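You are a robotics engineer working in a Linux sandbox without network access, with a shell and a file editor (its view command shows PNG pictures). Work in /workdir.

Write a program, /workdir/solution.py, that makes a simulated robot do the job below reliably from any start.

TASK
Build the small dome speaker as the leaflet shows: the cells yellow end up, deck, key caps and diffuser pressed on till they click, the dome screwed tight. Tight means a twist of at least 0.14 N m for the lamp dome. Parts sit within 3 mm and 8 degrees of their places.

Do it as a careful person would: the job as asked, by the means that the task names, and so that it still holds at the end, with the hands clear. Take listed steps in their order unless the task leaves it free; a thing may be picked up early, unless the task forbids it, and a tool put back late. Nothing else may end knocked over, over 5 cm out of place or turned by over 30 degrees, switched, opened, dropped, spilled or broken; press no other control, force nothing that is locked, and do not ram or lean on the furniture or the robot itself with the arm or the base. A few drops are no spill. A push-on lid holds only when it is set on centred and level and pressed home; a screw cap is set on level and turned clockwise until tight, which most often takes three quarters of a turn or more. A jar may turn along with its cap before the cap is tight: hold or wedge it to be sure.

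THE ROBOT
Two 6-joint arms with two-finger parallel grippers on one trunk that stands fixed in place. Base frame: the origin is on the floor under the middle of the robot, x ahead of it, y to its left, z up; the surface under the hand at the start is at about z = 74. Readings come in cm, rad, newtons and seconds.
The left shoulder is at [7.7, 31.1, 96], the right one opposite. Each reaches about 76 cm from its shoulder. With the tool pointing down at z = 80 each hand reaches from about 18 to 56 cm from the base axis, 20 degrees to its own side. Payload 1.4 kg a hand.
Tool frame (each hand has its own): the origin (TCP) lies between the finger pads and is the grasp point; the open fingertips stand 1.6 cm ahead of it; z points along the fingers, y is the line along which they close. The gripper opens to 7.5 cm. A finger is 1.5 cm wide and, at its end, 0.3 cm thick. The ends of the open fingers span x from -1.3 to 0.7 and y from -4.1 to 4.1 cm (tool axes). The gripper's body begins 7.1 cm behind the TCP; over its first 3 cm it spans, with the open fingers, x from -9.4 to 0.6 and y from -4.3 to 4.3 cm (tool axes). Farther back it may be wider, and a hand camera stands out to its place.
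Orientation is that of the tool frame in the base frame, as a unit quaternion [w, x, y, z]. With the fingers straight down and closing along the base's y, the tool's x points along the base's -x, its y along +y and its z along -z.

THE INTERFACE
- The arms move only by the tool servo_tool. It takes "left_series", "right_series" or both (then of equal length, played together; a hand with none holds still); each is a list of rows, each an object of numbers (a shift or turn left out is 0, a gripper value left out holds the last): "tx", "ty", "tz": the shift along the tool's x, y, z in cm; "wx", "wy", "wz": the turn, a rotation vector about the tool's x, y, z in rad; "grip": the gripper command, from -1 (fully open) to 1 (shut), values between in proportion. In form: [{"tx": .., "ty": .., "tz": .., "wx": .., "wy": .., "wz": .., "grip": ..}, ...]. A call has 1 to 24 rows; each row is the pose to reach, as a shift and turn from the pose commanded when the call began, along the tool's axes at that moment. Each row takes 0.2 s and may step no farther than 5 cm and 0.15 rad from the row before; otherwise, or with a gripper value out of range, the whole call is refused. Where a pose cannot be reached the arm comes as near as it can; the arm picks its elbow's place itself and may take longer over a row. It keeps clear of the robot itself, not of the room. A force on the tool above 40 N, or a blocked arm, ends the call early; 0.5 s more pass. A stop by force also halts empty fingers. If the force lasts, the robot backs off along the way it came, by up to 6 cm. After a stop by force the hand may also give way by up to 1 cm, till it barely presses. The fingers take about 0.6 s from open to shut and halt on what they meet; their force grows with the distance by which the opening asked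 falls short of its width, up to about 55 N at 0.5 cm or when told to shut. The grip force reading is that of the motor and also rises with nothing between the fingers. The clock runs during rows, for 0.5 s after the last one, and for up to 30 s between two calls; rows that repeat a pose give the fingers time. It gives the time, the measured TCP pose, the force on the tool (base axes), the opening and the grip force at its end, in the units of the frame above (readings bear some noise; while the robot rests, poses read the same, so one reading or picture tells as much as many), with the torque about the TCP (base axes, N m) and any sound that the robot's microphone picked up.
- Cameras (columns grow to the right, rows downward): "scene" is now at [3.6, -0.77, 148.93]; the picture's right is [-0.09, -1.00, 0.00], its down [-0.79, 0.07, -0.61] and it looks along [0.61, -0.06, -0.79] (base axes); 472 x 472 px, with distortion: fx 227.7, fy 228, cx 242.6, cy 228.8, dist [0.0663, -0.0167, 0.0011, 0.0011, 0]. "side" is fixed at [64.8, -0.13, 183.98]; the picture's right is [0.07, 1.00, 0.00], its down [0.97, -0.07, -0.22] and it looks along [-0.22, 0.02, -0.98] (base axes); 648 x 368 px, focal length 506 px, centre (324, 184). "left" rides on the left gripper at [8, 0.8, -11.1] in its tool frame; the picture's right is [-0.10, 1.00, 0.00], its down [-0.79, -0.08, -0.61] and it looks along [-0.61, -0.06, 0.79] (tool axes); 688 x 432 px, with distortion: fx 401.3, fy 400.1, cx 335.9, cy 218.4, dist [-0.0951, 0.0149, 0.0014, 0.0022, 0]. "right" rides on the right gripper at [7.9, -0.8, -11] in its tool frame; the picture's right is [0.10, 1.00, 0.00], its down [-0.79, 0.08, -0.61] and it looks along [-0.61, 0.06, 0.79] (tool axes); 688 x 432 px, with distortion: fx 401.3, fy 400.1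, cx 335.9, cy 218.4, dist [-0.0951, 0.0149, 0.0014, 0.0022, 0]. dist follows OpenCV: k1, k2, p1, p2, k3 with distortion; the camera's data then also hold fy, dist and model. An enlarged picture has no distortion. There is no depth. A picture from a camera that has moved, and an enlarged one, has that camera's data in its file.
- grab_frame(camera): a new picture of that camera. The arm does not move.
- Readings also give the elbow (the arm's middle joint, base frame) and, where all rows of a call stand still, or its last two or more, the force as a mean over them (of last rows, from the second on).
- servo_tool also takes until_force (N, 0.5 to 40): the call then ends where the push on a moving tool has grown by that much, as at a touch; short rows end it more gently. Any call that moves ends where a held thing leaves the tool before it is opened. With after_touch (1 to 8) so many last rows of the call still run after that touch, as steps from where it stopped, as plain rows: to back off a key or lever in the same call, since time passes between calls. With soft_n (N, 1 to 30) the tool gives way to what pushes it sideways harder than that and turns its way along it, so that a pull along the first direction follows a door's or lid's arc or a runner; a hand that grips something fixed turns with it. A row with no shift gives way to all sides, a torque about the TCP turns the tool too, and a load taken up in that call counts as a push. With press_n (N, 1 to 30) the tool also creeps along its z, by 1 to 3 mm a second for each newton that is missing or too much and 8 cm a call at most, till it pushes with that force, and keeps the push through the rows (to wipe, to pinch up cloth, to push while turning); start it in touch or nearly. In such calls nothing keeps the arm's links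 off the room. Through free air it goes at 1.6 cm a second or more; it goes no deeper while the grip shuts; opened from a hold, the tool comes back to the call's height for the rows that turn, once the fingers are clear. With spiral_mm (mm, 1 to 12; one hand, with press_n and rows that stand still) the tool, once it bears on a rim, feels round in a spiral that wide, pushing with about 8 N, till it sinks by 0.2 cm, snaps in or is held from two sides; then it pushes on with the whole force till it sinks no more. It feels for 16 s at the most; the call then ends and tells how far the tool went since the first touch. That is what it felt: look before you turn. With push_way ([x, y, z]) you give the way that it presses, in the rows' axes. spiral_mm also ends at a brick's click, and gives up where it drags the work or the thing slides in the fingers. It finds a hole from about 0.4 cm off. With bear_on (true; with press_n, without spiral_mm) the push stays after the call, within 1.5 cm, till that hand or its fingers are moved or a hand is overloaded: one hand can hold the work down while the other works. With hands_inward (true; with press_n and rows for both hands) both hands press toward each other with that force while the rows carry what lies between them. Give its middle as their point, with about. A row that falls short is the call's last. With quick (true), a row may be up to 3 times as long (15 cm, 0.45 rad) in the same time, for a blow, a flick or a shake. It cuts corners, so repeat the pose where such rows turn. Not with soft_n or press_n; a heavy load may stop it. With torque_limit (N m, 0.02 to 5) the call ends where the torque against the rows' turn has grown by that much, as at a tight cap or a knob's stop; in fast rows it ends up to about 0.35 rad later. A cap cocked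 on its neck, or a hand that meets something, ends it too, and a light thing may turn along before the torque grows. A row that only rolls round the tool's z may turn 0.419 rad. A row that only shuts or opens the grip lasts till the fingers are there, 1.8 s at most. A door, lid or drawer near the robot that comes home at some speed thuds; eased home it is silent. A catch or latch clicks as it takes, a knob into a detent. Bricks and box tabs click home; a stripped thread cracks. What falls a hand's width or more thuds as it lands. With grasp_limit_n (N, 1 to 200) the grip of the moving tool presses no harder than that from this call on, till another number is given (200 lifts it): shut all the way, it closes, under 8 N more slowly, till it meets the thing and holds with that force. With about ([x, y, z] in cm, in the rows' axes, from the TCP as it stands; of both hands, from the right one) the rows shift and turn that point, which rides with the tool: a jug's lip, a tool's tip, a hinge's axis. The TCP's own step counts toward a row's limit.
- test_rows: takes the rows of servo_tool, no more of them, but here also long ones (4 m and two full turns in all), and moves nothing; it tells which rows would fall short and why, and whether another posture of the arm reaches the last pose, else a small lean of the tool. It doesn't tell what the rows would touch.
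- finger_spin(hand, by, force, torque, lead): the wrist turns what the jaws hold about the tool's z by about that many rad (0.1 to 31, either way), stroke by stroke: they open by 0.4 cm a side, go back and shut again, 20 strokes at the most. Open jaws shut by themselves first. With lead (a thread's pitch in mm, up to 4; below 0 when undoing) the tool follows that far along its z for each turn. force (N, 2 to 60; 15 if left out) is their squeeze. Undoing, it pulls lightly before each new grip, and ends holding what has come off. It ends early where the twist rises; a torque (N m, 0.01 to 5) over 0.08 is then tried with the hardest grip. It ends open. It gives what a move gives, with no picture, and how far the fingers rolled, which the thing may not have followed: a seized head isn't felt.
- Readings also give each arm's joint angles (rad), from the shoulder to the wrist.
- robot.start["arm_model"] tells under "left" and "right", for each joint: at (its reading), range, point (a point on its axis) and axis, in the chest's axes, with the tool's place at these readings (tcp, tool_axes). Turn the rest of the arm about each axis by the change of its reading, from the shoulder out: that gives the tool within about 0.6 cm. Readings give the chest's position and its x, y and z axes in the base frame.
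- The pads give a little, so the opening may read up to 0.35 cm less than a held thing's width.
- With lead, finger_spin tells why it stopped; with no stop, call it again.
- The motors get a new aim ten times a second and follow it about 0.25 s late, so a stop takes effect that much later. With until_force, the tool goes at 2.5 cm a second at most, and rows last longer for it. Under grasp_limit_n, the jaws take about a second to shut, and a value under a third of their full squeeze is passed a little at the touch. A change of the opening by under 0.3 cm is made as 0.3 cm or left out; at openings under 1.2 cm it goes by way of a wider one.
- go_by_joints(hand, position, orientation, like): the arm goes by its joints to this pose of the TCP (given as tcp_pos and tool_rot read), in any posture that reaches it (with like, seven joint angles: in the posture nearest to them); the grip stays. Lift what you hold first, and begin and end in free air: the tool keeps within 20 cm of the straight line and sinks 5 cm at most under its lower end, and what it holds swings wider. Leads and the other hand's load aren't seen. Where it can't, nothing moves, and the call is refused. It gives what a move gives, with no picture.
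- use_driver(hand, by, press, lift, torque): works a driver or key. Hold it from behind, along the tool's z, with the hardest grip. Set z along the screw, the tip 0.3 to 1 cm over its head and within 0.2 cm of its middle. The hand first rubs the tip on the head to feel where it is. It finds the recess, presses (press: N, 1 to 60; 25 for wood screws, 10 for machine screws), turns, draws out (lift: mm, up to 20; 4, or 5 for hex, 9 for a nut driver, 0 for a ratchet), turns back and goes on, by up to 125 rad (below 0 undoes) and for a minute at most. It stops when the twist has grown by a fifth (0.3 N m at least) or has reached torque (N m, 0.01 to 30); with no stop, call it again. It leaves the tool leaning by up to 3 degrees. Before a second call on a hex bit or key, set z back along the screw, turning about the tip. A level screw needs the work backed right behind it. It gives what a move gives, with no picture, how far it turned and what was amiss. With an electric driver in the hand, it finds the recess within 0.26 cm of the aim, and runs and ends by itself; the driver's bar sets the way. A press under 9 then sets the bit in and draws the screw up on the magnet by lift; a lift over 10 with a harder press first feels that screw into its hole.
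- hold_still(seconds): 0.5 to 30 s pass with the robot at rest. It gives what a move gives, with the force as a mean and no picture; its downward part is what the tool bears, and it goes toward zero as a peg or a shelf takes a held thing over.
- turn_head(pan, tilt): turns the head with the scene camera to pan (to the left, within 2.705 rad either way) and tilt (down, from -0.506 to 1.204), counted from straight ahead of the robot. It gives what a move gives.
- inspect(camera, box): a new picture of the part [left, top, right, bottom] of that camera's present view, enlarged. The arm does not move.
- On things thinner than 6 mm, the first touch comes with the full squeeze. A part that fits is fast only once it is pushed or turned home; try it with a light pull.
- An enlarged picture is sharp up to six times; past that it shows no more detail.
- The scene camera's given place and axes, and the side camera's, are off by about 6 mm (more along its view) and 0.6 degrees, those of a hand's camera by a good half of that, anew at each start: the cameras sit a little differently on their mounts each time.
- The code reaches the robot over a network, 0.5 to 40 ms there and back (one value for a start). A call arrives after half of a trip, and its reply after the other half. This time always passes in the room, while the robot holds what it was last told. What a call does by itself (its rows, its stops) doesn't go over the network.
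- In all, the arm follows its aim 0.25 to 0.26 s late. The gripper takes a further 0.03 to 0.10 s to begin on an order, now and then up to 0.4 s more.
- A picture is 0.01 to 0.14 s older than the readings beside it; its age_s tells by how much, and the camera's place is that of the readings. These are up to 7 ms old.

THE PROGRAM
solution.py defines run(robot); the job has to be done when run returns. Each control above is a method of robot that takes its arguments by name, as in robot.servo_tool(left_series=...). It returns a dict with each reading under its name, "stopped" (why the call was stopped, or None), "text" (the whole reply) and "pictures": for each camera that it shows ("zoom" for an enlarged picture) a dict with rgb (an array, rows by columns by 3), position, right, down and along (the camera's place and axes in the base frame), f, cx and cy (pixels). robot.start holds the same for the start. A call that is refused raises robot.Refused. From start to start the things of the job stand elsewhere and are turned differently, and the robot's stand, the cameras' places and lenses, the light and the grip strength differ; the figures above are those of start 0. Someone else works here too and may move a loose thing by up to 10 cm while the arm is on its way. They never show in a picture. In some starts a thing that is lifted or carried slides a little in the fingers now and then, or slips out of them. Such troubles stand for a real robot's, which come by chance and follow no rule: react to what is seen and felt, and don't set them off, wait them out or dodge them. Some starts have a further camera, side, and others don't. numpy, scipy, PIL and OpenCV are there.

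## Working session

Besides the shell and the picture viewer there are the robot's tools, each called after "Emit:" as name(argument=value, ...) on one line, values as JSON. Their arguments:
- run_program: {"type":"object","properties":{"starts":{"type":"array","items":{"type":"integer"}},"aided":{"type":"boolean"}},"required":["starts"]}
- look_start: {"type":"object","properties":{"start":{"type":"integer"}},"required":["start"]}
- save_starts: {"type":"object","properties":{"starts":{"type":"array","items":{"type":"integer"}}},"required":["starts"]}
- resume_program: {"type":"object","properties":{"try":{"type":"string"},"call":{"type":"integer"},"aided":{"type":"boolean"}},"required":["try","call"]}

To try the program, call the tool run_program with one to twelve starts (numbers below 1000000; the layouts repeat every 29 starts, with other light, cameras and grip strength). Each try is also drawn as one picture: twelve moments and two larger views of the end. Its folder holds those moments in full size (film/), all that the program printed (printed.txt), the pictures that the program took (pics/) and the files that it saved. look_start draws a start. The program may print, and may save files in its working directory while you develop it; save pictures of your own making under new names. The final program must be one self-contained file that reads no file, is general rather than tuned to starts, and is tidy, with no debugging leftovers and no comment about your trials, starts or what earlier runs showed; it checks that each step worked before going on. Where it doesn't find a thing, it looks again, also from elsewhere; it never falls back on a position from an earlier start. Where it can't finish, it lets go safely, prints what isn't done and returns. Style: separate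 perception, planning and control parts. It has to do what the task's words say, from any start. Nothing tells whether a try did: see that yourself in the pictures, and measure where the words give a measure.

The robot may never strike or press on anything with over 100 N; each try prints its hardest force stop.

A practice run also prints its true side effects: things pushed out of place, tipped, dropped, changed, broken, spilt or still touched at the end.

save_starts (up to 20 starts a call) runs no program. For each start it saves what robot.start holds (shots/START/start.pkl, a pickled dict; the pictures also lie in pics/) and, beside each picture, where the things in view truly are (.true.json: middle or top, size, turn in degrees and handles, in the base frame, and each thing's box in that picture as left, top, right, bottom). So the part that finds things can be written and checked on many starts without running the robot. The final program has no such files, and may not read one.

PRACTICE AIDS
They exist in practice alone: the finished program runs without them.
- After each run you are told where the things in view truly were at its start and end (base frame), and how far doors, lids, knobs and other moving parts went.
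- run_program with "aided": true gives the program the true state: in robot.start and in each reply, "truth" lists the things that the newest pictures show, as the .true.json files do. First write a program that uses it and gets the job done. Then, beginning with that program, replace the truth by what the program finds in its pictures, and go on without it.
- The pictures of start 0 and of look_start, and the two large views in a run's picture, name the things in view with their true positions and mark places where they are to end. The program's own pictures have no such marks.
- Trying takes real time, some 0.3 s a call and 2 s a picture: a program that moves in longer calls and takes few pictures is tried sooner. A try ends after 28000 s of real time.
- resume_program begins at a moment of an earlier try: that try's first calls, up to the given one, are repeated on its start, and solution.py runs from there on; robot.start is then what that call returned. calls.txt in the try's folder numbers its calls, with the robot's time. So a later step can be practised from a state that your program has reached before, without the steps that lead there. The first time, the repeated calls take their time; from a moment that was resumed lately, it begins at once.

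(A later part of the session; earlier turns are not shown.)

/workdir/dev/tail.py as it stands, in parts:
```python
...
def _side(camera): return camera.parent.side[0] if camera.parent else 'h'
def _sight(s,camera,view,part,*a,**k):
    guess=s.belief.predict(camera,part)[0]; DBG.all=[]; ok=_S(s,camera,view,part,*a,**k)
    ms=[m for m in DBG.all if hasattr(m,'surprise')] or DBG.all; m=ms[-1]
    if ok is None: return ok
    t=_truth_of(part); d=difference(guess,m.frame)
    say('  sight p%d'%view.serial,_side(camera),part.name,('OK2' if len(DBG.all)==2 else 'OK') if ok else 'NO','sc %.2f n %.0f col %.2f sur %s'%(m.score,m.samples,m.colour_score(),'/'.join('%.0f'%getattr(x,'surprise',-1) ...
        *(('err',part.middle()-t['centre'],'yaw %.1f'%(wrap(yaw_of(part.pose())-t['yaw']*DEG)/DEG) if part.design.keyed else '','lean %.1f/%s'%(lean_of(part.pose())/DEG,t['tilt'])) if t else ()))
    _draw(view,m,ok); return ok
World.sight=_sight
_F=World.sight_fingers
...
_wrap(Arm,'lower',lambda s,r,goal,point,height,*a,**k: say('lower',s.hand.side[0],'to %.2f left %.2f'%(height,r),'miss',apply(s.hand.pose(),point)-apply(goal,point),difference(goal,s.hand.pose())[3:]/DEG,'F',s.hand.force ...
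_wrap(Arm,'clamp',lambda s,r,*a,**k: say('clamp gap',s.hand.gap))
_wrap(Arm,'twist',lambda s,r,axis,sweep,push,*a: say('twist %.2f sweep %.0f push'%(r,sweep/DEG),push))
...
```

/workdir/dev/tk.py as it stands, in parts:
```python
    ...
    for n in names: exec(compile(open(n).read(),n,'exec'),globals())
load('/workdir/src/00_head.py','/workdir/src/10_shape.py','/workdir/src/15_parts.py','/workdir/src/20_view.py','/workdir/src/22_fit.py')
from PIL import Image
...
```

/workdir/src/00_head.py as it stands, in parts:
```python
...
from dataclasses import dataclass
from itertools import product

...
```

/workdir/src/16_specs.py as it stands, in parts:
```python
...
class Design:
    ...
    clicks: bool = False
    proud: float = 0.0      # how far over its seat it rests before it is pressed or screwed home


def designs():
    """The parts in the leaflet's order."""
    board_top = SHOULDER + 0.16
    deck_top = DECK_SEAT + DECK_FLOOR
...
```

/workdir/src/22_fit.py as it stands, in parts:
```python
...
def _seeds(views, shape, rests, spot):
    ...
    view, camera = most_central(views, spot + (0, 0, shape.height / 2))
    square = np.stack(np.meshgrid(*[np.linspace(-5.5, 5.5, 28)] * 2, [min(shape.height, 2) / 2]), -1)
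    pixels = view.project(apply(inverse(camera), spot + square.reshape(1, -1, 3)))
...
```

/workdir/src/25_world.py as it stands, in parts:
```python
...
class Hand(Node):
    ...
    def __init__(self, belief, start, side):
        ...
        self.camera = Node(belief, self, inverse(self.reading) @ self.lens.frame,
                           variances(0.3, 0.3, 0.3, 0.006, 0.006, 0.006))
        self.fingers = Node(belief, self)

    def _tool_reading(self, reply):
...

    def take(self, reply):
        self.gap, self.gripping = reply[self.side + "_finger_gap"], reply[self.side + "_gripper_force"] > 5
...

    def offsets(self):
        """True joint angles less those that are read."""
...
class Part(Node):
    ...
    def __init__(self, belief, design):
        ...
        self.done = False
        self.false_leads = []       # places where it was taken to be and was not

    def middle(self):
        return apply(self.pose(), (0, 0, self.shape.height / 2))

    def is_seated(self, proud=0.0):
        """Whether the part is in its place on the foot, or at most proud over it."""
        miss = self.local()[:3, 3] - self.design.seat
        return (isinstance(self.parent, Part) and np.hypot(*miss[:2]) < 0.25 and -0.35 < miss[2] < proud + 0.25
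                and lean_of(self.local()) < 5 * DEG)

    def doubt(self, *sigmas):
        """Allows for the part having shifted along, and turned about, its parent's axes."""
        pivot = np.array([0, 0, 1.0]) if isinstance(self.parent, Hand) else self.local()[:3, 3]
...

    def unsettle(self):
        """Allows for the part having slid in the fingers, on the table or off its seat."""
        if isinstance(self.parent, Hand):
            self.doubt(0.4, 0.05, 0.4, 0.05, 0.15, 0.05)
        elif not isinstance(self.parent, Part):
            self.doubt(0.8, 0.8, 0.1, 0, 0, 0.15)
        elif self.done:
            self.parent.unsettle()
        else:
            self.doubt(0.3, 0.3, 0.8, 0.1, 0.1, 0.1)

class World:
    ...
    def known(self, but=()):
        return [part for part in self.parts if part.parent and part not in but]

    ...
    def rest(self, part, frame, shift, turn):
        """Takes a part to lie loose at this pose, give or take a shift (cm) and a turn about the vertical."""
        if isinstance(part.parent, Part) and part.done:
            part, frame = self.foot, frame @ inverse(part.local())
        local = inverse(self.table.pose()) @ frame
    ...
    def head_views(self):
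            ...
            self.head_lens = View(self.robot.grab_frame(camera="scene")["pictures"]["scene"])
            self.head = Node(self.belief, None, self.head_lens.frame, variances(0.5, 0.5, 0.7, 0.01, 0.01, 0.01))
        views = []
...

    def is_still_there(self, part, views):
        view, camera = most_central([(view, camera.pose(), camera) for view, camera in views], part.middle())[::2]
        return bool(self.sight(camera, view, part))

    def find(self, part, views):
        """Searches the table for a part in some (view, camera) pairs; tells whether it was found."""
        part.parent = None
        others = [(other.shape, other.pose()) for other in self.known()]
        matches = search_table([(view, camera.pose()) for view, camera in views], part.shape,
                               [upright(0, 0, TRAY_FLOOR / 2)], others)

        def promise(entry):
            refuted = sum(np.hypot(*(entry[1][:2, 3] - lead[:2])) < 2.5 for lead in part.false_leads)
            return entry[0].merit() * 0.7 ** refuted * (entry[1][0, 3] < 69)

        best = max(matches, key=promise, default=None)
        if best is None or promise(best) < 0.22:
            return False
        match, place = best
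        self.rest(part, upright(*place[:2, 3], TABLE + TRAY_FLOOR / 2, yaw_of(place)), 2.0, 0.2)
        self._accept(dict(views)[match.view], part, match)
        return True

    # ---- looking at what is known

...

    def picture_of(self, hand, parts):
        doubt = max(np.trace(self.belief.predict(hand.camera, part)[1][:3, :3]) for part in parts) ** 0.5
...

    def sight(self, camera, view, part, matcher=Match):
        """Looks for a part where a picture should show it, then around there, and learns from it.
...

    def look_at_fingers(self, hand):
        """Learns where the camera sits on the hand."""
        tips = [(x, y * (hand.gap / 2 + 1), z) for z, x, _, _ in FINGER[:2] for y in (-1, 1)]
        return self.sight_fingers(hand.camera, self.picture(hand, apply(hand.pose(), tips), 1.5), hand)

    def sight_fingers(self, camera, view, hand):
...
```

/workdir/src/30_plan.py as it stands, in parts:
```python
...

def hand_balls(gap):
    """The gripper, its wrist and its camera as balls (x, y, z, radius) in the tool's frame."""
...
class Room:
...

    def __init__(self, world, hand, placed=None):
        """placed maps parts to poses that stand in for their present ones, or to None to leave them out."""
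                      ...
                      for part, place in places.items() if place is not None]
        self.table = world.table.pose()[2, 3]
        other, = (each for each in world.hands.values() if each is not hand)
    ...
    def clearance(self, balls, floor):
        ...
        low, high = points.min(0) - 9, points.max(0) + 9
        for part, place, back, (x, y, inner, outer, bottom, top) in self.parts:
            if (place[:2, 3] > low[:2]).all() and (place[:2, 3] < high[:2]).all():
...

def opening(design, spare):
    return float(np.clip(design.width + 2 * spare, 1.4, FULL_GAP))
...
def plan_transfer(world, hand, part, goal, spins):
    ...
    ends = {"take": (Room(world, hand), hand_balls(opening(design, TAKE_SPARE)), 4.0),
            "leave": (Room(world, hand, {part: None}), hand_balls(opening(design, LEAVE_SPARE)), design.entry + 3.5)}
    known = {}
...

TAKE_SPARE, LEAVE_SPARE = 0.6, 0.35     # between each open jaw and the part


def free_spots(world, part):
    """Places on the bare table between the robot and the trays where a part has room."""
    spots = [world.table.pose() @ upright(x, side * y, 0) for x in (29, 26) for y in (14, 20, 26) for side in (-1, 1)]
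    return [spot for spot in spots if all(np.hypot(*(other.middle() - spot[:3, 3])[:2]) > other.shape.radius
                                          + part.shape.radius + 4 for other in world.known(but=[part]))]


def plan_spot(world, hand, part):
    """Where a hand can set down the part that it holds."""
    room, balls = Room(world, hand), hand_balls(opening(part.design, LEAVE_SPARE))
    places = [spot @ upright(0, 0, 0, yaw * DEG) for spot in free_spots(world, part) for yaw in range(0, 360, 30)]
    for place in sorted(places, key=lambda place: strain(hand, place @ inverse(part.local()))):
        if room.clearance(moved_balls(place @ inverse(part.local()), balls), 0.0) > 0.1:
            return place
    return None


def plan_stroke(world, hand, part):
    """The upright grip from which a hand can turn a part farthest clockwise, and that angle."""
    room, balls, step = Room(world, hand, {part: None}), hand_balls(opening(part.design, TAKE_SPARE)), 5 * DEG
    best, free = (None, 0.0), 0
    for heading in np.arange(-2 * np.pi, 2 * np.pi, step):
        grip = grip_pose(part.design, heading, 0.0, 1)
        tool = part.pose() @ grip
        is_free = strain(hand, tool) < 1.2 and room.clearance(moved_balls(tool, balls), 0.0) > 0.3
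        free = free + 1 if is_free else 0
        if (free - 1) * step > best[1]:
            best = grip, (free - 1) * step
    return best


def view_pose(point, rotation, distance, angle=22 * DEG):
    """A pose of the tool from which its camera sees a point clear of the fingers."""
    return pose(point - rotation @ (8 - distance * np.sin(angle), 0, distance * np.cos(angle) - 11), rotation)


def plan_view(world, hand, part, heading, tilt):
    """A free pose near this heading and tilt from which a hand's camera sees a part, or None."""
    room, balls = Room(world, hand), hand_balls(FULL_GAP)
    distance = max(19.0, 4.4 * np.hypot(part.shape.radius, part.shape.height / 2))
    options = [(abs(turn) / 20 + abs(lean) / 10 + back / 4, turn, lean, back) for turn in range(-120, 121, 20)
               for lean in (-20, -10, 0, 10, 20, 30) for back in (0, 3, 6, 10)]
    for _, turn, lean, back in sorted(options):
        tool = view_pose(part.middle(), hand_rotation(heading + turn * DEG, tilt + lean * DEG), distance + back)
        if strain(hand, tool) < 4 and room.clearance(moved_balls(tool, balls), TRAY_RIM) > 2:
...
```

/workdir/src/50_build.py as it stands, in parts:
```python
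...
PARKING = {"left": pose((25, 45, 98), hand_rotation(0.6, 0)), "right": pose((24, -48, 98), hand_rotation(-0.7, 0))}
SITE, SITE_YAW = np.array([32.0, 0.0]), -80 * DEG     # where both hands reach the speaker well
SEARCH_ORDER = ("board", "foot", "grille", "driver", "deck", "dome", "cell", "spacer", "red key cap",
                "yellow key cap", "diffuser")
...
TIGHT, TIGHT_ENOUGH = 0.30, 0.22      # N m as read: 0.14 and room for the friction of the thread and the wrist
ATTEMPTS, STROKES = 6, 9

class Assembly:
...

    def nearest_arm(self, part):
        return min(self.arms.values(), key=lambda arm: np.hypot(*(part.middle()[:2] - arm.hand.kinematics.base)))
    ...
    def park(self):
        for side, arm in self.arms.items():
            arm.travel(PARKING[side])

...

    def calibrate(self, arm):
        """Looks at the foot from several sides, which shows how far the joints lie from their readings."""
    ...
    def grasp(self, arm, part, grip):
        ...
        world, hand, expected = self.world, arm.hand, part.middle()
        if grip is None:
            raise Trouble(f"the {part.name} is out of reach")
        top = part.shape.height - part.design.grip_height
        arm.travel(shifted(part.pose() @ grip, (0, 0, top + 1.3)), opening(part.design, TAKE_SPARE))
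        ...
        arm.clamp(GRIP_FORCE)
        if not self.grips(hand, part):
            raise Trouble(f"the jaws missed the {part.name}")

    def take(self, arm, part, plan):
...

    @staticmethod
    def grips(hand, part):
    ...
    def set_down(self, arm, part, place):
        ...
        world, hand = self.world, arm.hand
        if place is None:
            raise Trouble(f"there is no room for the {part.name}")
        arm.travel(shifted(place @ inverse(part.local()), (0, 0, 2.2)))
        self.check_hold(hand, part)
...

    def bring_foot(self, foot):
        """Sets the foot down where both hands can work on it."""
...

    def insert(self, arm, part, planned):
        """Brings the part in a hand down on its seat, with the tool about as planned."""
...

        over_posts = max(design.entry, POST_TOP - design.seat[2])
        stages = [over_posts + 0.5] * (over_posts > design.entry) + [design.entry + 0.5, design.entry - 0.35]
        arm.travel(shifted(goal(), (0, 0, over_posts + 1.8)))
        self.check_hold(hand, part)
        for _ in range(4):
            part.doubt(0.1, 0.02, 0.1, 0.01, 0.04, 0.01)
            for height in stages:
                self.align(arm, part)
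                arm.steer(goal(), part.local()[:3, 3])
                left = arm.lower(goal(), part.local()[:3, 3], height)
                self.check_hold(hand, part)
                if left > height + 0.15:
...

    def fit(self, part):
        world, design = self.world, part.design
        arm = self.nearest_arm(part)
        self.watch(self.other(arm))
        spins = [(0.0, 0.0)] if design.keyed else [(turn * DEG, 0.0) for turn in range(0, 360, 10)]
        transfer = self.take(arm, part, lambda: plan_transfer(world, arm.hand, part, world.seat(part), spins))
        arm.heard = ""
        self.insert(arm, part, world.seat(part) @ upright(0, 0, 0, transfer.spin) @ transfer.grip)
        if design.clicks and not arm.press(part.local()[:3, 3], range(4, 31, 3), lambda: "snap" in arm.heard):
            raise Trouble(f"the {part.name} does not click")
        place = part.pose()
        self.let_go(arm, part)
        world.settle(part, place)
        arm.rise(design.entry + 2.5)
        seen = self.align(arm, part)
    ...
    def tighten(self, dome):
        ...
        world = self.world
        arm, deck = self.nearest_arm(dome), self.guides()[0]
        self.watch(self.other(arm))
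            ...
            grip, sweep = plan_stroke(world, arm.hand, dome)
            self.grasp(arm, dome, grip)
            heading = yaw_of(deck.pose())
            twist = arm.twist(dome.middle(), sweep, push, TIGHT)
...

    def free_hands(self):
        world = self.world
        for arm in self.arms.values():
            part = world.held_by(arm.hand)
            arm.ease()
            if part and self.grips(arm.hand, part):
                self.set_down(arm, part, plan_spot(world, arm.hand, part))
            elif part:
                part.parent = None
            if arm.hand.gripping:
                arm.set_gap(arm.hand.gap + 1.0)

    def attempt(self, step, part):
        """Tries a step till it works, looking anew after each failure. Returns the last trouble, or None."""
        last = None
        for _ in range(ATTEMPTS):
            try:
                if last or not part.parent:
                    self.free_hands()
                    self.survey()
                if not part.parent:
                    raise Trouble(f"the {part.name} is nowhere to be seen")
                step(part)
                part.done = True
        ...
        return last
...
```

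View /tmp/m.png

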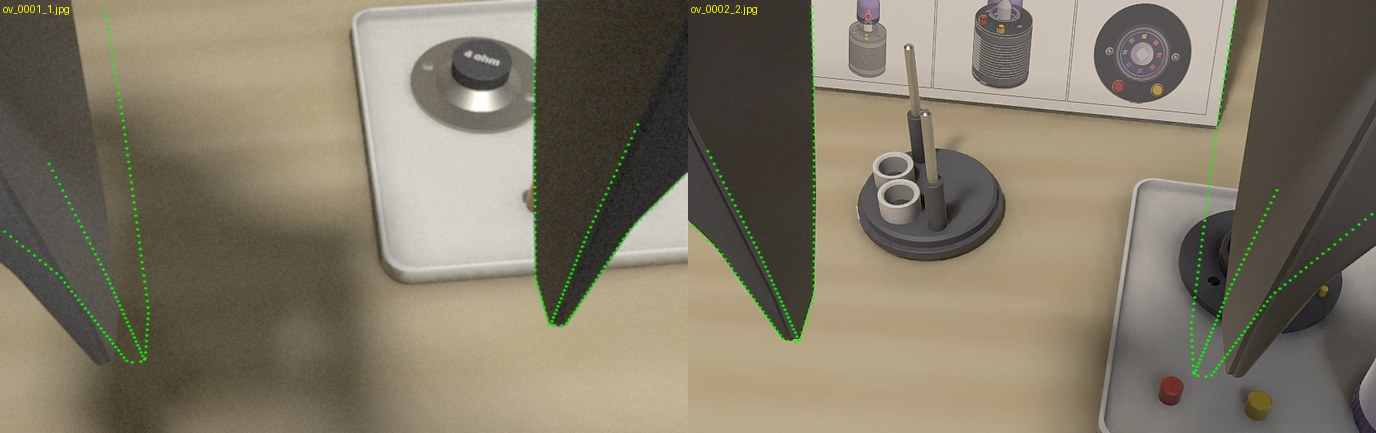

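```bash
cd /workdir; python3 - <<'E'
def sub(path, old, new, count=1):
    s=open(path).read(); assert old in s, (path, old); open(path,'w').write(s.replace(old,new,count))
W='src/25_world.py'
sub(W,'variances(0.3, 0.3, 0.3, 0.006, 0.006, 0.006))','variances(0.3, 0.3, 0.5, 0.006, 0.006, 0.006))')
sub(W,'''        return self.sight_fingers(hand.camera, self.picture(hand, apply(hand.pose(), tips), 1.5), hand)
''','''        view = self.picture(hand, apply(hand.pose(), tips), 1.5)
        frame, spread = self.belief.predict(hand.camera, hand.fingers)
        shape = fingers_shape(hand.gap)
        matches = [Match(view, shape, shifted(frame, (0, 0, depth)), spread) for depth in np.linspace(-1.2, 1.2, 7)]
        best = max(matches, key=lambda match: match.score)
        best = Match(view, shape, best.frame, spread / 4)
        return best.score > 0.5 and self._accept(hand.camera, hand.fingers, best)
''')
E
cd dev; cat > t3.py <<'E'
from tk2 import *
for s in range(12):
    W=World(Fake(pickle.load(open(f'/workdir/shots/{s}/start.pkl','rb')))); out=''
    for i,h in enumerate(W.hands.values()):
        v=View(load_pic(f'/workdir/runs/013_start{s}/pics/00{i+1}_zoom.png')); W.picture=lambda *a:v
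        ms=[]; _M=Match.__init__
        def mi(s,*a,**k): _M(s,*a,**k); ms.append(s)
        Match.__init__=mi; t0=time.time(); ok=W.look_at_fingers(h); Match.__init__=_M
        out+=' %s %s %s'%(ok,''.join('%d'%(m.score*10) if m.score>0 else '0' for m in ms),W.belief[h.camera][:3])
    print(s,out)
E
python3 t3.py
```

```text
0  True 36666666 [ 0.31  0.19 -0.43] True 33777777 [-0.15  0.01 -0.83]
1  True 66676637 [ 0.08 -0.27  0.09] True 66666336 [-0.19 -0.08  0.02]
2  True 66666336 [-0.38 -0.06  0.04] True 56665336 [-0.3  -0.4   0.34]
3  True 66666636 [-0.08 -0.05 -0.09] True 66633336 [ 0.14 -0.32  0.63]
4  True 67777737 [ 0.21 -0.13 -0.17] True 33666666 [-0.35 -0.1  -0.51]
5  True 77777737 [ 0.06 -0.35 -0.07] True 66666636 [-0.14 -0.08  0.15]
6  True 66677637 [-0.12 -0.34 -0.28] True 77777337 [-0.24 -0.19  0.23]
7  True 46666636 [-0.28  0.43 -0.22] True 36666666 [-0.04  0.18 -0.31]
8  True 77773337 [0.08 0.05 0.58] True 55555535 [ 0.04 -0.13 -0.03]
9  True 66533336 [-0.47 -0.28  1.12] True 66644436 [ 0.02 -0.05  0.84]
10  True 66663336 [-0.05 -0.36  0.76] True 36666666 [-0.07 -0.13 -0.42]
11  True 66666636 [-0.14  0.03 -0.22] True 34777777 [ 0.25 -0.04 -0.71]
```

```bash
cd /workdir; python3 - <<'E'
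def sub(path, old, new, count=1):
    s=open(path).read(); assert old in s, (path, old); open(path,'w').write(s.replace(old,new,count))
def between(path, a, b, new):
    s=open(path).read(); i=s.index(a); j=s.index(b,i); open(path,'w').write(s[:i]+new+s[j:])
W='src/25_world.py'
sub(W,'np.linspace(-1.2, 1.2, 7)','np.linspace(-1.5, 1.5, 7)')
sub(W,'variances(0.5, 0.5, 0.7, 0.01, 0.01, 0.01)','variances(0.6, 0.6, 1.0, 0.01, 0.01, 0.01)')
sub(W,'''        self.fingers = Node(belief, self)
''','''        self.fingers, self.has_seen_fingers = Node(belief, self), False
''')
sub(W,'''    def offsets(self):''','''    def unsettle(self):
        """Allows for the joints' offsets having been misjudged."""
        self.belief.loosen((self, "joints"), variances(0.002, 0.002, 0.002, 0.004, 0.004, 0.004, 0))

    def offsets(self):''')
sub(W,'''        self.false_leads = []       # places where it was taken to be and was not
''','''        self.false_leads = []       # places where it was taken to be and was not
        self.beyond = []            # the hands that have failed to reach it

    def whole(self):
        """What moves when the part is pushed: the part itself, or the foot once it has been fitted."""
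        return self.parent if self.done and isinstance(self.parent, Part) else self

    def is_known(self):
        return self.parent is not None and (not isinstance(self.parent, Part) or self.parent.is_known())

    def lose(self):
        self.whole().parent = None
''')
sub(W,'''        if isinstance(self.parent, Hand):
            self.doubt(0.4, 0.05, 0.4, 0.05, 0.15, 0.05)
        elif not isinstance(self.parent, Part):
            self.doubt(0.8, 0.8, 0.1, 0, 0, 0.15)
        elif self.done:
            self.parent.unsettle()
        else:
            self.doubt(0.3, 0.3, 0.8, 0.1, 0.1, 0.1)''','''        if isinstance(self.parent, Hand):
            self.doubt(0.4, 0.05, 0.4, 0.05, 0.15, 0.05)
        elif isinstance(self.whole().parent, Part):
            self.doubt(0.3, 0.3, 0.8, 0.1, 0.1, 0.1)
        else:
            self.whole().doubt(0.8, 0.8, 0.1, 0, 0, 0.15)''')
sub(W,'if part.parent and part not in but]','if part.is_known() and part not in but]')
sub(W,'''        if isinstance(part.parent, Part) and part.done:
''','''        if part.whole() is not part:
''')
between(W,'    def is_still_there','    # ---- looking at','''    def is_still_there(self, part, views):
        view, camera = most_central([(view, camera.pose(), camera) for view, camera in views], part.middle())[::2]
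        return self.sight(camera, view, part) > 0

    def find(self, part, views, least_promise=0.22):
        """Searches the table for a lost part in some (view, camera) pairs; tells whether it was found."""
        others = [(other.shape, other.pose()) for other in self.known()]
        rest = upright(0, 0, TRAY_FLOOR / 2 + part.done * part.design.seat[2], yaw_of(part.pose()))
        matches = search_table([(view, camera.pose()) for view, camera in views], part.shape, [rest], others)

        def promise(entry):
            refuted = sum(np.hypot(*(entry[1][:2, 3] - lead[:2])) < 2.5 for lead in part.false_leads)
            return entry[0].merit() * 0.7 ** refuted * (entry[1][0, 3] < 69)

        best = max(matches, key=promise, default=None)
        if best is None or promise(best) < least_promise:
            return False
        match, place = best
        self.rest(part, upright(*place[:2, 3], TABLE + rest[2, 3], yaw_of(place)), 2.0, 0.2)
        self._accept(dict(views)[match.view], part, match)
        return True

''')
between(W,'    def sight(self','    def look_at_fingers','''    def sight(self, camera, view, part, matcher=Match, wide=True):
        """Looks for a part where a picture should show it, then around there, and learns from it.

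        Returns how much of it should show, as a number below zero if it is not there.
        """
        scenery, trusted, showing = self._scenery(camera, part), self.belief.covariance.copy(), 0.0
        for least_score, least_merit, least_samples in ((0.3, 0.18, 10), (0.4, 0.28, 25))[:1 + wide]:
            frame, spread = self.belief.predict(camera, part)
            leeway = 2 * spread + variances(0.08, 0.08, 0.08, 0.012, 0.012, 0.02)
            match = matcher(view, part.shape, frame, leeway, scenery)
            if match.samples < least_samples:
                break
            showing = showing or match.samples
            if match.score > least_score and match.merit() > least_merit:
                if part.whole().parent is self.table:
                    self._follow(part, camera.pose() @ match.frame, np.sqrt(np.trace(spread[:3, :3])))
                if self._accept(camera, part, match):
                    return showing
                if camera.parent:
                    camera.parent.unsettle()
            part.unsettle()
        self.belief.covariance = trusted
        return -showing

    def _follow(self, part, seen, doubt):
        """Takes a loose part to have been moved if it shows far from where it was."""
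        was = part.pose()
        turn = yaw_of(seen @ inverse(was))
        if np.hypot(*(seen - was)[:2, 3]) > max(1.5, 1.7 * doubt) or abs(turn) > 0.15:
            self.rest(part, pose((*seen[:2, 3], was[2, 3]), rot((0, 0, turn)) @ was[:3, :3]), 2.0, 0.2)

    def look(self, hand, part, matcher=Match):
        return self.sight(hand.camera, self.picture_of(hand, [part]), part, matcher) > 0

''')
E
grep -n "trusted" src/25_world.py
```

```text
290:        scenery, trusted, showing = self._scenery(camera, part), self.belief.covariance.copy(), 0.0
306:        self.belief.covariance = trusted
```

```bash
cd /workdir; python3 - <<'E'
def sub(path, old, new, count=1):
    s=open(path).read(); assert old in s, (path, old); open(path,'w').write(s.replace(old,new,count))
def between(path, a, b, new):
    s=open(path).read(); i=s.index(a); j=s.index(b,i); open(path,'w').write(s[:i]+new+s[j:])
W='src/25_world.py'
sub(W,'''        scenery, trusted, showing = self._scenery(camera, part), self.belief.covariance.copy(), 0.0
''','''        scenery, whole, showing = self._scenery(camera, part), part.whole(), 0.0
        trusted = self.belief.mean.copy(), self.belief.covariance.copy(), whole.frame
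''')
sub(W,'if part.whole().parent is self.table:','if whole.parent is self.table:')
sub(W,'        self.belief.covariance = trusted\n','        self.belief.mean, self.belief.covariance, whole.frame = trusted\n')
sub(W,'''        return best.score > 0.5 and self._accept(hand.camera, hand.fingers, best)''','''        hand.has_seen_fingers = best.score > 0.5 and self._accept(hand.camera, hand.fingers, best)''')
sub(W,'''    def picture_of(self''','''    def overview(self, hand):
        return self._enlarged(hand.side, (0, 0), (hand.lens.width, hand.lens.height)), hand.camera

    def picture_of(self''')
sub('src/22_fit.py','''    square = np.stack(np.meshgrid(*[np.linspace(-5.5, 5.5, 28)] * 2, [min(shape.height, 2) / 2]), -1)''',
'''    square = np.stack(np.meshgrid(*[np.linspace(-5.5, 5.5, 28)] * 2, [rests[0][2, 3] + min(shape.height, 2) / 2]), -1)''')
sub('src/16_specs.py','''pressed or screwed home
''','''pressed or screwed home

    def headroom(self):
        """How far over its seat it clears the whole speaker."""
        return max(self.entry, POST_TOP - self.seat[2])
''')
P='src/30_plan.py'
between(P,'def opening(','def plan_stroke','''TAKE_SPARE, LEAVE_SPARE = 0.6, 0.35     # between each open jaw and the part


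def opening(design, spare):
    return float(np.clip(design.width + 2 * spare, 1.4, FULL_GAP))


@dataclass
class Transfer:
    """How a part gets to a goal: the tool's pose on the part, and the part's pose in the end."""

    grip: np.ndarray
    goal: np.ndarray


def plan_transfer(world, hand, part, goals):
    """The best way for a hand to take a part and set it at one of some (pose, cost) goals, or None."""
    design, start = part.design, part.pose()
    ends = {"take": (Room(world, hand), TAKE_SPARE, part.shape.height - design.grip_height + 2.8),
            "leave": (Room(world, hand, without=part), LEAVE_SPARE, design.headroom() + 3.5)}
    known = {}

    def cost_at(end, tool):
        key = end, (tool.round(2) + 0.0).tobytes()
        if key not in known:
            room, spare, lift = ends[end]
            known[key] = strain(hand, tool)
            if np.isfinite(known[key]):
                clearance = room.clearance(moved_balls(tool, hand_balls(opening(design, spare))), 0.0)
                known[key] += 4 * max(0.0, 1 - clearance / 0.6) ** 2 if clearance > 0.1 else np.inf
            if np.isfinite(known[key]):
                known[key] += 0.3 * strain(hand, shifted(tool, (0, 0, lift)))
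        return known[key]

    takes = []
    for side in (-1, 1) if design.name in ("foot", "grille") else (1,):
        for heading in np.arange(0, 360, 90 if design.name == "board" else 10) * DEG:
            for tilt in np.arange(0, 45, 4) * DEG:
                grip = grip_pose(design, heading, tilt, side)
                takes.append((cost_at("take", start @ grip) + 6 * (tilt - 0.07) ** 2, grip))
    best, least = None, np.inf
    for take_cost, grip in sorted(takes, key=lambda take: take[0])[:60]:
        for goal, goal_cost in goals:
            if take_cost + goal_cost < least:
                cost = take_cost + goal_cost + cost_at("leave", goal @ grip)
                if cost < least:
                    best, least = Transfer(grip, goal), cost
    return best


def has_room(world, part, place, margin):
    return all(np.hypot(*(other.middle() - place[:3, 3])[:2]) > other.shape.radius + part.shape.radius + margin
               for other in world.known(but=[part]))


def sites(world):
    """Goals for the foot, where both hands reach it well and its cups face the robot."""
    places = [(world.table.pose() @ upright(x, y, 0), np.hypot(x - 32, y)) for x in (32, 29) for y in (0, -4, 4, -8, 8)]
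    free = [(place, cost) for place, cost in places if has_room(world, world.foot, place, 4)]
    place, _ = min(free or places, key=lambda entry: entry[1])
    return [(place @ upright(0, 0, 0, (turn - 80) * DEG), (turn / 40) ** 2) for turn in range(-170, 181, 10)]


def seats(world, part):
    """Goals for a part on the speaker."""
    turns = (0,) if part.design.keyed else range(0, 360, 10)
    return [(world.seat(part) @ upright(0, 0, 0, turn * DEG), 0.0) for turn in turns]


def free_spots(world, hand, part):
    """Goals on the bare table between the robot and the trays, where a part has room."""
    side = np.sign(hand.kinematics.base[1])
    places = [world.table.pose() @ upright(x, side * y, 0) for x in (29, 26) for y in (20, 26, 14, 32)]
    places = [place for place in places if has_room(world, part, place, 4)][:3]
    return [(place @ upright(0, 0, 0, turn * DEG), rank) for rank, place in enumerate(places)
            for turn in range(0, 360, 30)]


def plan_spot(world, hand, part):
    """Where a hand can set down the part that it holds, or None."""
    room, balls = Room(world, hand), hand_balls(opening(part.design, LEAVE_SPARE))
    grip = inverse(part.local())
    for place, _ in sorted(free_spots(world, hand, part), key=lambda goal: goal[1] + strain(hand, goal[0] @ grip)):
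        if room.clearance(moved_balls(place @ grip, balls), 0.0) > 0.1:
            return place
    return None


''')
between(P,'    def __init__(self, world, hand, placed','        self.table =','''    def __init__(self, world, hand, without=None):
        self.parts = [(part.pose(), inverse(part.pose()), np.array(part.design.solids, float).T)
                      for part in world.known(but=[without]) if part.parent is not hand]
''')
sub(P,'for part, place, back, (x, y','for place, back, (x, y')
sub(P,'Room(world, hand, {part: None})','Room(world, hand, without=part)')
sub(P,'def hand_balls(gap):','@lru_cache(maxsize=64)\ndef hand_balls(gap):')
sub('src/00_head.py','from itertools import product','from functools import lru_cache\nfrom itertools import product')
sub(P,'''def plan_view(world, hand, part, heading, tilt):
    """A free pose near this heading and tilt from which a hand's camera sees a part, or None."""
    room, balls = Room(world, hand), hand_balls(FULL_GAP)
    distance = max(19.0, 4.4 * np.hypot(part.shape.radius, part.shape.height / 2))
''','''def plan_view(world, hand, point, distance, turn, tilt):
    """A free pose from which a hand's camera sees a point, or None.

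    The hand is tilted by about tilt, and turned by about turn from the way that its arm points.
    """
    room, balls, heading = Room(world, hand), hand_balls(FULL_GAP), hand.kinematics.bearing(point) + turn
''')
sub(P,'''    options = [(abs(turn) / 20 + abs(lean) / 10 + back / 4, turn, lean, back) for turn in range(-120, 121, 20)''','''    options = [(abs(swing) / 20 + abs(lean) / 10 + back / 4, swing, lean, back) for swing in range(-120, 121, 20)''')
sub(P,'for _, turn, lean, back in sorted(options):','for _, swing, lean, back in sorted(options):')
sub(P,'view_pose(part.middle(), hand_rotation(heading + turn * DEG,','view_pose(point, hand_rotation(heading + swing * DEG,')

B='src/50_build.py'
sub(B,'''SITE, SITE_YAW = np.array([32.0, 0.0]), -80 * DEG     # where both hands reach the speaker well
''','')
between(B,'    def nearest_arm','    def calibrate','''    def arm_for(self, part):
        """The nearer arm, unless the part has been beyond it."""
        return min(self.arms.values(), key=lambda arm: np.hypot(*(part.middle()[:2] - arm.hand.kinematics.base))
                   + 30 * part.beyond.count(arm.hand))

    def guides(self):
        """The parts of the speaker that show where the next part has to go, the topmost first."""
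        done = {each.name: each for each in self.world.parts if each.done}
        names = (("deck", "grille") if "deck" in done else ("grille", "driver", "foot") if "grille" in done
                 else ("driver", "board", "foot"))
        return [done[name] for name in names if name in done]

    # ---- finding things

    def park(self):
        for side, arm in self.arms.items():
            arm.travel(PARKING[side])

    def survey(self):
        """Checks with the head camera where the speaker and the loose parts are."""
        world = self.world
        self.park()
        views = world.head_views()
        loose = [part for part in world.parts if not part.done and not isinstance(part.parent, Hand)]
        parts = self.guides()[:1] + sorted(loose, key=lambda part: SEARCH_ORDER.index(part.name))
        for part in parts:
            if part.is_known() and not world.is_still_there(part, views):
                part.lose()
        for part in parts:
            if not part.is_known():
                world.find(part, views)

    def search(self, part):
        """Looks over the table for a part with the hands' cameras."""
        world = self.world
        for arm in self.arms.values():
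            side = np.sign(arm.hand.kinematics.base[1])
            for x, y in ((32, 8), (50, 10), (50, 30), (50, 48), (32, 32)) * (not world.held_by(arm.hand)):
                view = plan_view(world, arm.hand, np.array([x, side * y, TABLE]), 38, 0.0, 15 * DEG)
                if view is not None:
                    arm.travel(view, FULL_GAP)
                    if world.find(part, [world.overview(arm.hand)], least_promise=0.35):
                        return
            arm.travel(PARKING[arm.hand.side])
        raise Trouble(f"the {part.name} is nowhere to be seen")

    def examine(self, arm, part, turn=0.0, tilt=20 * DEG, gap=None):
        """Looks at a part from nearby."""
        world, hand = self.world, arm.hand
        distance = max(19.0, 4.4 * np.hypot(part.shape.radius, part.shape.height / 2))
        view = plan_view(world, hand, part.middle(), distance, turn, tilt)
        if view is None:
            part.beyond.append(hand)
            raise Trouble(f"the {part.name} cannot be seen from nearby")
        arm.travel(view, gap)
        if not hand.has_seen_fingers:
            world.look_at_fingers(hand)
        if not world.look(hand, part, match_any_heading):
            part.false_leads.append(part.middle())
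            part.lose()
            raise Trouble(f"the {part.name} is not where it was")

''')
sub(B,'''        if grip is None:
            raise Trouble(f"the {part.name} is out of reach")
        top =''','''        top =''')
between(B,'    def take(self','    @staticmethod','''    def take(self, arm, part, grip):
        self.grasp(arm, part, grip)
        self.world.hold(part, arm.hand, grip)
        arm.rise(2.0)
        self.check_hold(arm.hand, part)
        self.world.look(arm.hand, part)

''')
sub(B,'''        if not self.grips(hand, part):
            part.parent = None
            raise Trouble(f"the {part.name} slipped''','''        if not self.grips(hand, part):
            part.lose()
            raise Trouble(f"the {part.name} slipped''')
sub(B,'''        if place is None:
            raise Trouble(f"there is no room for the {part.name}")
        arm.travel''','''        arm.travel''')
between(B,'    def bring_foot','    def insert','''    def move(self, arm, part, goals):
        """Takes a part to one of some goals on the table."""
        transfer = plan_transfer(self.world, arm.hand, part, goals)
        if transfer is None:
            part.beyond.append(arm.hand)
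            raise Trouble(f"the {part.name} is out of reach")
        self.take(arm, part, transfer.grip)
        self.set_down(arm, part, transfer.goal)

    def bring_foot(self, foot):
        """Sets the foot down where both hands can work on it."""
        arm = self.arm_for(foot)
        self.calibrate(arm)
        self.move(arm, foot, sites(self.world))
        self.watch(arm)
        self.calibrate(self.other(arm))

    # ---- fitting

    def align(self, arm, part):
        """Looks at a part and the speaker with both hands' cameras; tells whether the part was seen."""
        world, guides = self.world, self.guides()
        hands = arm.hand, self.other(arm).hand
        views = [world.picture_of(hand, [part, guides[0]]) for hand in hands]

        def sightings(parts, wide):
            return [world.sight(hand.camera, view, each, wide=wide) for each in parts for hand, view in zip(hands, views)]

        if sum(sightings(guides, False)) <= 0 and sum(sightings(guides, True)) <= 0:
            self.foot.lose()
            raise Trouble("the speaker is not where it was")
        world.sight_fingers(hands[1].camera, views[1], hands[0])
        return max(sightings([part], True)) > 0

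''')
sub(B,'''        over_posts = max(design.entry, POST_TOP - design.seat[2])
        stages = [over_posts + 0.5] * (over_posts > design.entry) + [design.entry + 0.5, design.entry - 0.35]
        arm.travel(shifted(goal(), (0, 0, over_posts + 1.8)))
        self.check_hold(hand, part)
''','''        headroom, expected = design.headroom(), world.seat(part)
        stages = [headroom + 0.5] * (headroom > design.entry) + [design.entry + 0.5, design.entry - 0.35]
        arm.travel(shifted(goal(), (0, 0, headroom + 1.8)))
        self.check_hold(hand, part)
''')
sub(B,'''                self.align(arm, part)
                arm.steer''','''                self.align(arm, part)
                if np.linalg.norm((world.seat(part) - expected)[:3, 3]) > 2:
                    raise Trouble("the speaker has been moved")
                arm.steer''')
between(B,'    def fit(self','        if design.clicks and','''    def fit(self, part):
        world, design = self.world, part.design
        arm = self.arm_for(part)
        self.watch(self.other(arm))
        self.examine(arm, part, gap=opening(design, TAKE_SPARE))
        transfer = plan_transfer(world, arm.hand, part, seats(world, part))
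        if transfer is None:
            self.move(arm, part, free_spots(world, arm.hand, part))
            part.beyond.append(arm.hand)
            raise Trouble(f"the {part.name} has to be gripped anew")
        self.take(arm, part, transfer.grip)
        arm.heard = ""
        self.insert(arm, part, transfer.goal @ transfer.grip)
''')
sub(B,'arm, deck = self.nearest_arm(dome), self.guides()[0]','arm, deck = self.arm_for(dome), self.guides()[0]')
sub(B,'''            self.grasp(arm, dome, grip)
''','''            if sweep < 20 * DEG:
                dome.beyond.append(arm.hand)
                raise Trouble("the dome is out of reach")
            self.grasp(arm, dome, grip)
''')
between(B,'    def free_hands','    def withdraw','''    def free_hands(self):
        """Sets down what the hands hold and opens them."""
        for arm in self.arms.values():
            part = self.world.held_by(arm.hand)
            if part and self.grips(arm.hand, part):
                place = plan_spot(self.world, arm.hand, part)
                if place is None:
                    raise Trouble(f"there is no room for the {part.name}")
                self.set_down(arm, part, place)
            elif part:
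                part.lose()
            if arm.hand.gripping:
                arm.set_gap(min(arm.hand.gap + 1.0, FULL_GAP))

    def recover(self, part):
        """Finds the speaker and a part anew and empties the hands."""
        for arm in self.arms.values():
            arm.ease()
        if self.foot.done and not self.foot.is_known():
            self.survey()
            if not self.foot.is_known():
                self.search(self.guides()[0])
            keyed = next(guide for guide in self.guides() if guide.design.keyed)
            arm = self.arm_for(keyed)
            self.examine(self.other(arm) if self.world.held_by(arm.hand) else arm, keyed)
        self.free_hands()
        self.survey()
        if not part.is_known():
            self.search(part)

    def attempt(self, step, part):
        """Tries a step till it works, looking anew after each failure. Returns the last trouble, or None."""
        last = None
        for _ in range(ATTEMPTS):
            try:
                if last or not part.is_known():
                    self.recover(part)
                step(part)
                part.done = True
                return None
            except Trouble as trouble:
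                last = trouble
        return last

''')
sub(B,'''        for arm in self.arms.values():
            self.world.look_at_fingers(arm.hand)
        foot,''','''        foot,''')
sub(B,'ATTEMPTS, STROKES = 6, 9','ATTEMPTS, STROKES = 8, 9')
T='dev/tail.py'
between(T,'def _sight(','World.sight=','''def _sight(s,camera,view,part,*a,**k):
    guess=s.belief.predict(camera,part)[0]; DBG.all=[]; r=_S(s,camera,view,part,*a,**k); ok=r>0
    ms=[m for m in DBG.all if hasattr(m,'surprise')] or DBG.all; m=ms[-1]
    if r==0: return r
    t=_truth_of(part); d=difference(guess,m.frame)
    say('  sight p%d'%view.serial,_side(camera),part.name,('OK2' if len(DBG.all)==2 or len(ms)==2 else 'OK') if ok else 'NO','sc %.2f n %.0f col %.2f sur %s'%(m.score,m.samples,m.colour_score(),'/'.join('%.0f'%getattr(x,'surprise',-1) for x in ms)),'d',d[:3],(d[3:]/DEG).round(1),
        *(('err',part.middle()-t['centre'],'yaw %.1f'%(wrap(yaw_of(part.pose())-t['yaw']*DEG)/DEG) if part.design.keyed else '','lean %.1f/%s'%(lean_of(part.pose())/DEG,t['tilt'])) if t else ()))
    _draw(view,m,ok); return r
''')
sub(T,"_wrap(Arm,'clamp'","_wrap(World,'look_at_fingers',lambda s,r,h: say('mount',h.side,h.has_seen_fingers,'%.2f'%DBG.last.score,s.belief[h.camera][:3]))\n_wrap(Arm,'clamp'")
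E
sed -n '/^class Assembly/,$p' src/50_build.py | grep -n "parent\|nearest_arm"; ./mk.sh dev/tail.py; python3 -m pyflakes solution.py 2>/dev/null | head
```

```text
33:        loose = [part for part in world.parts if not part.done and not isinstance(part.parent, Hand)]
2111 solution.py
```

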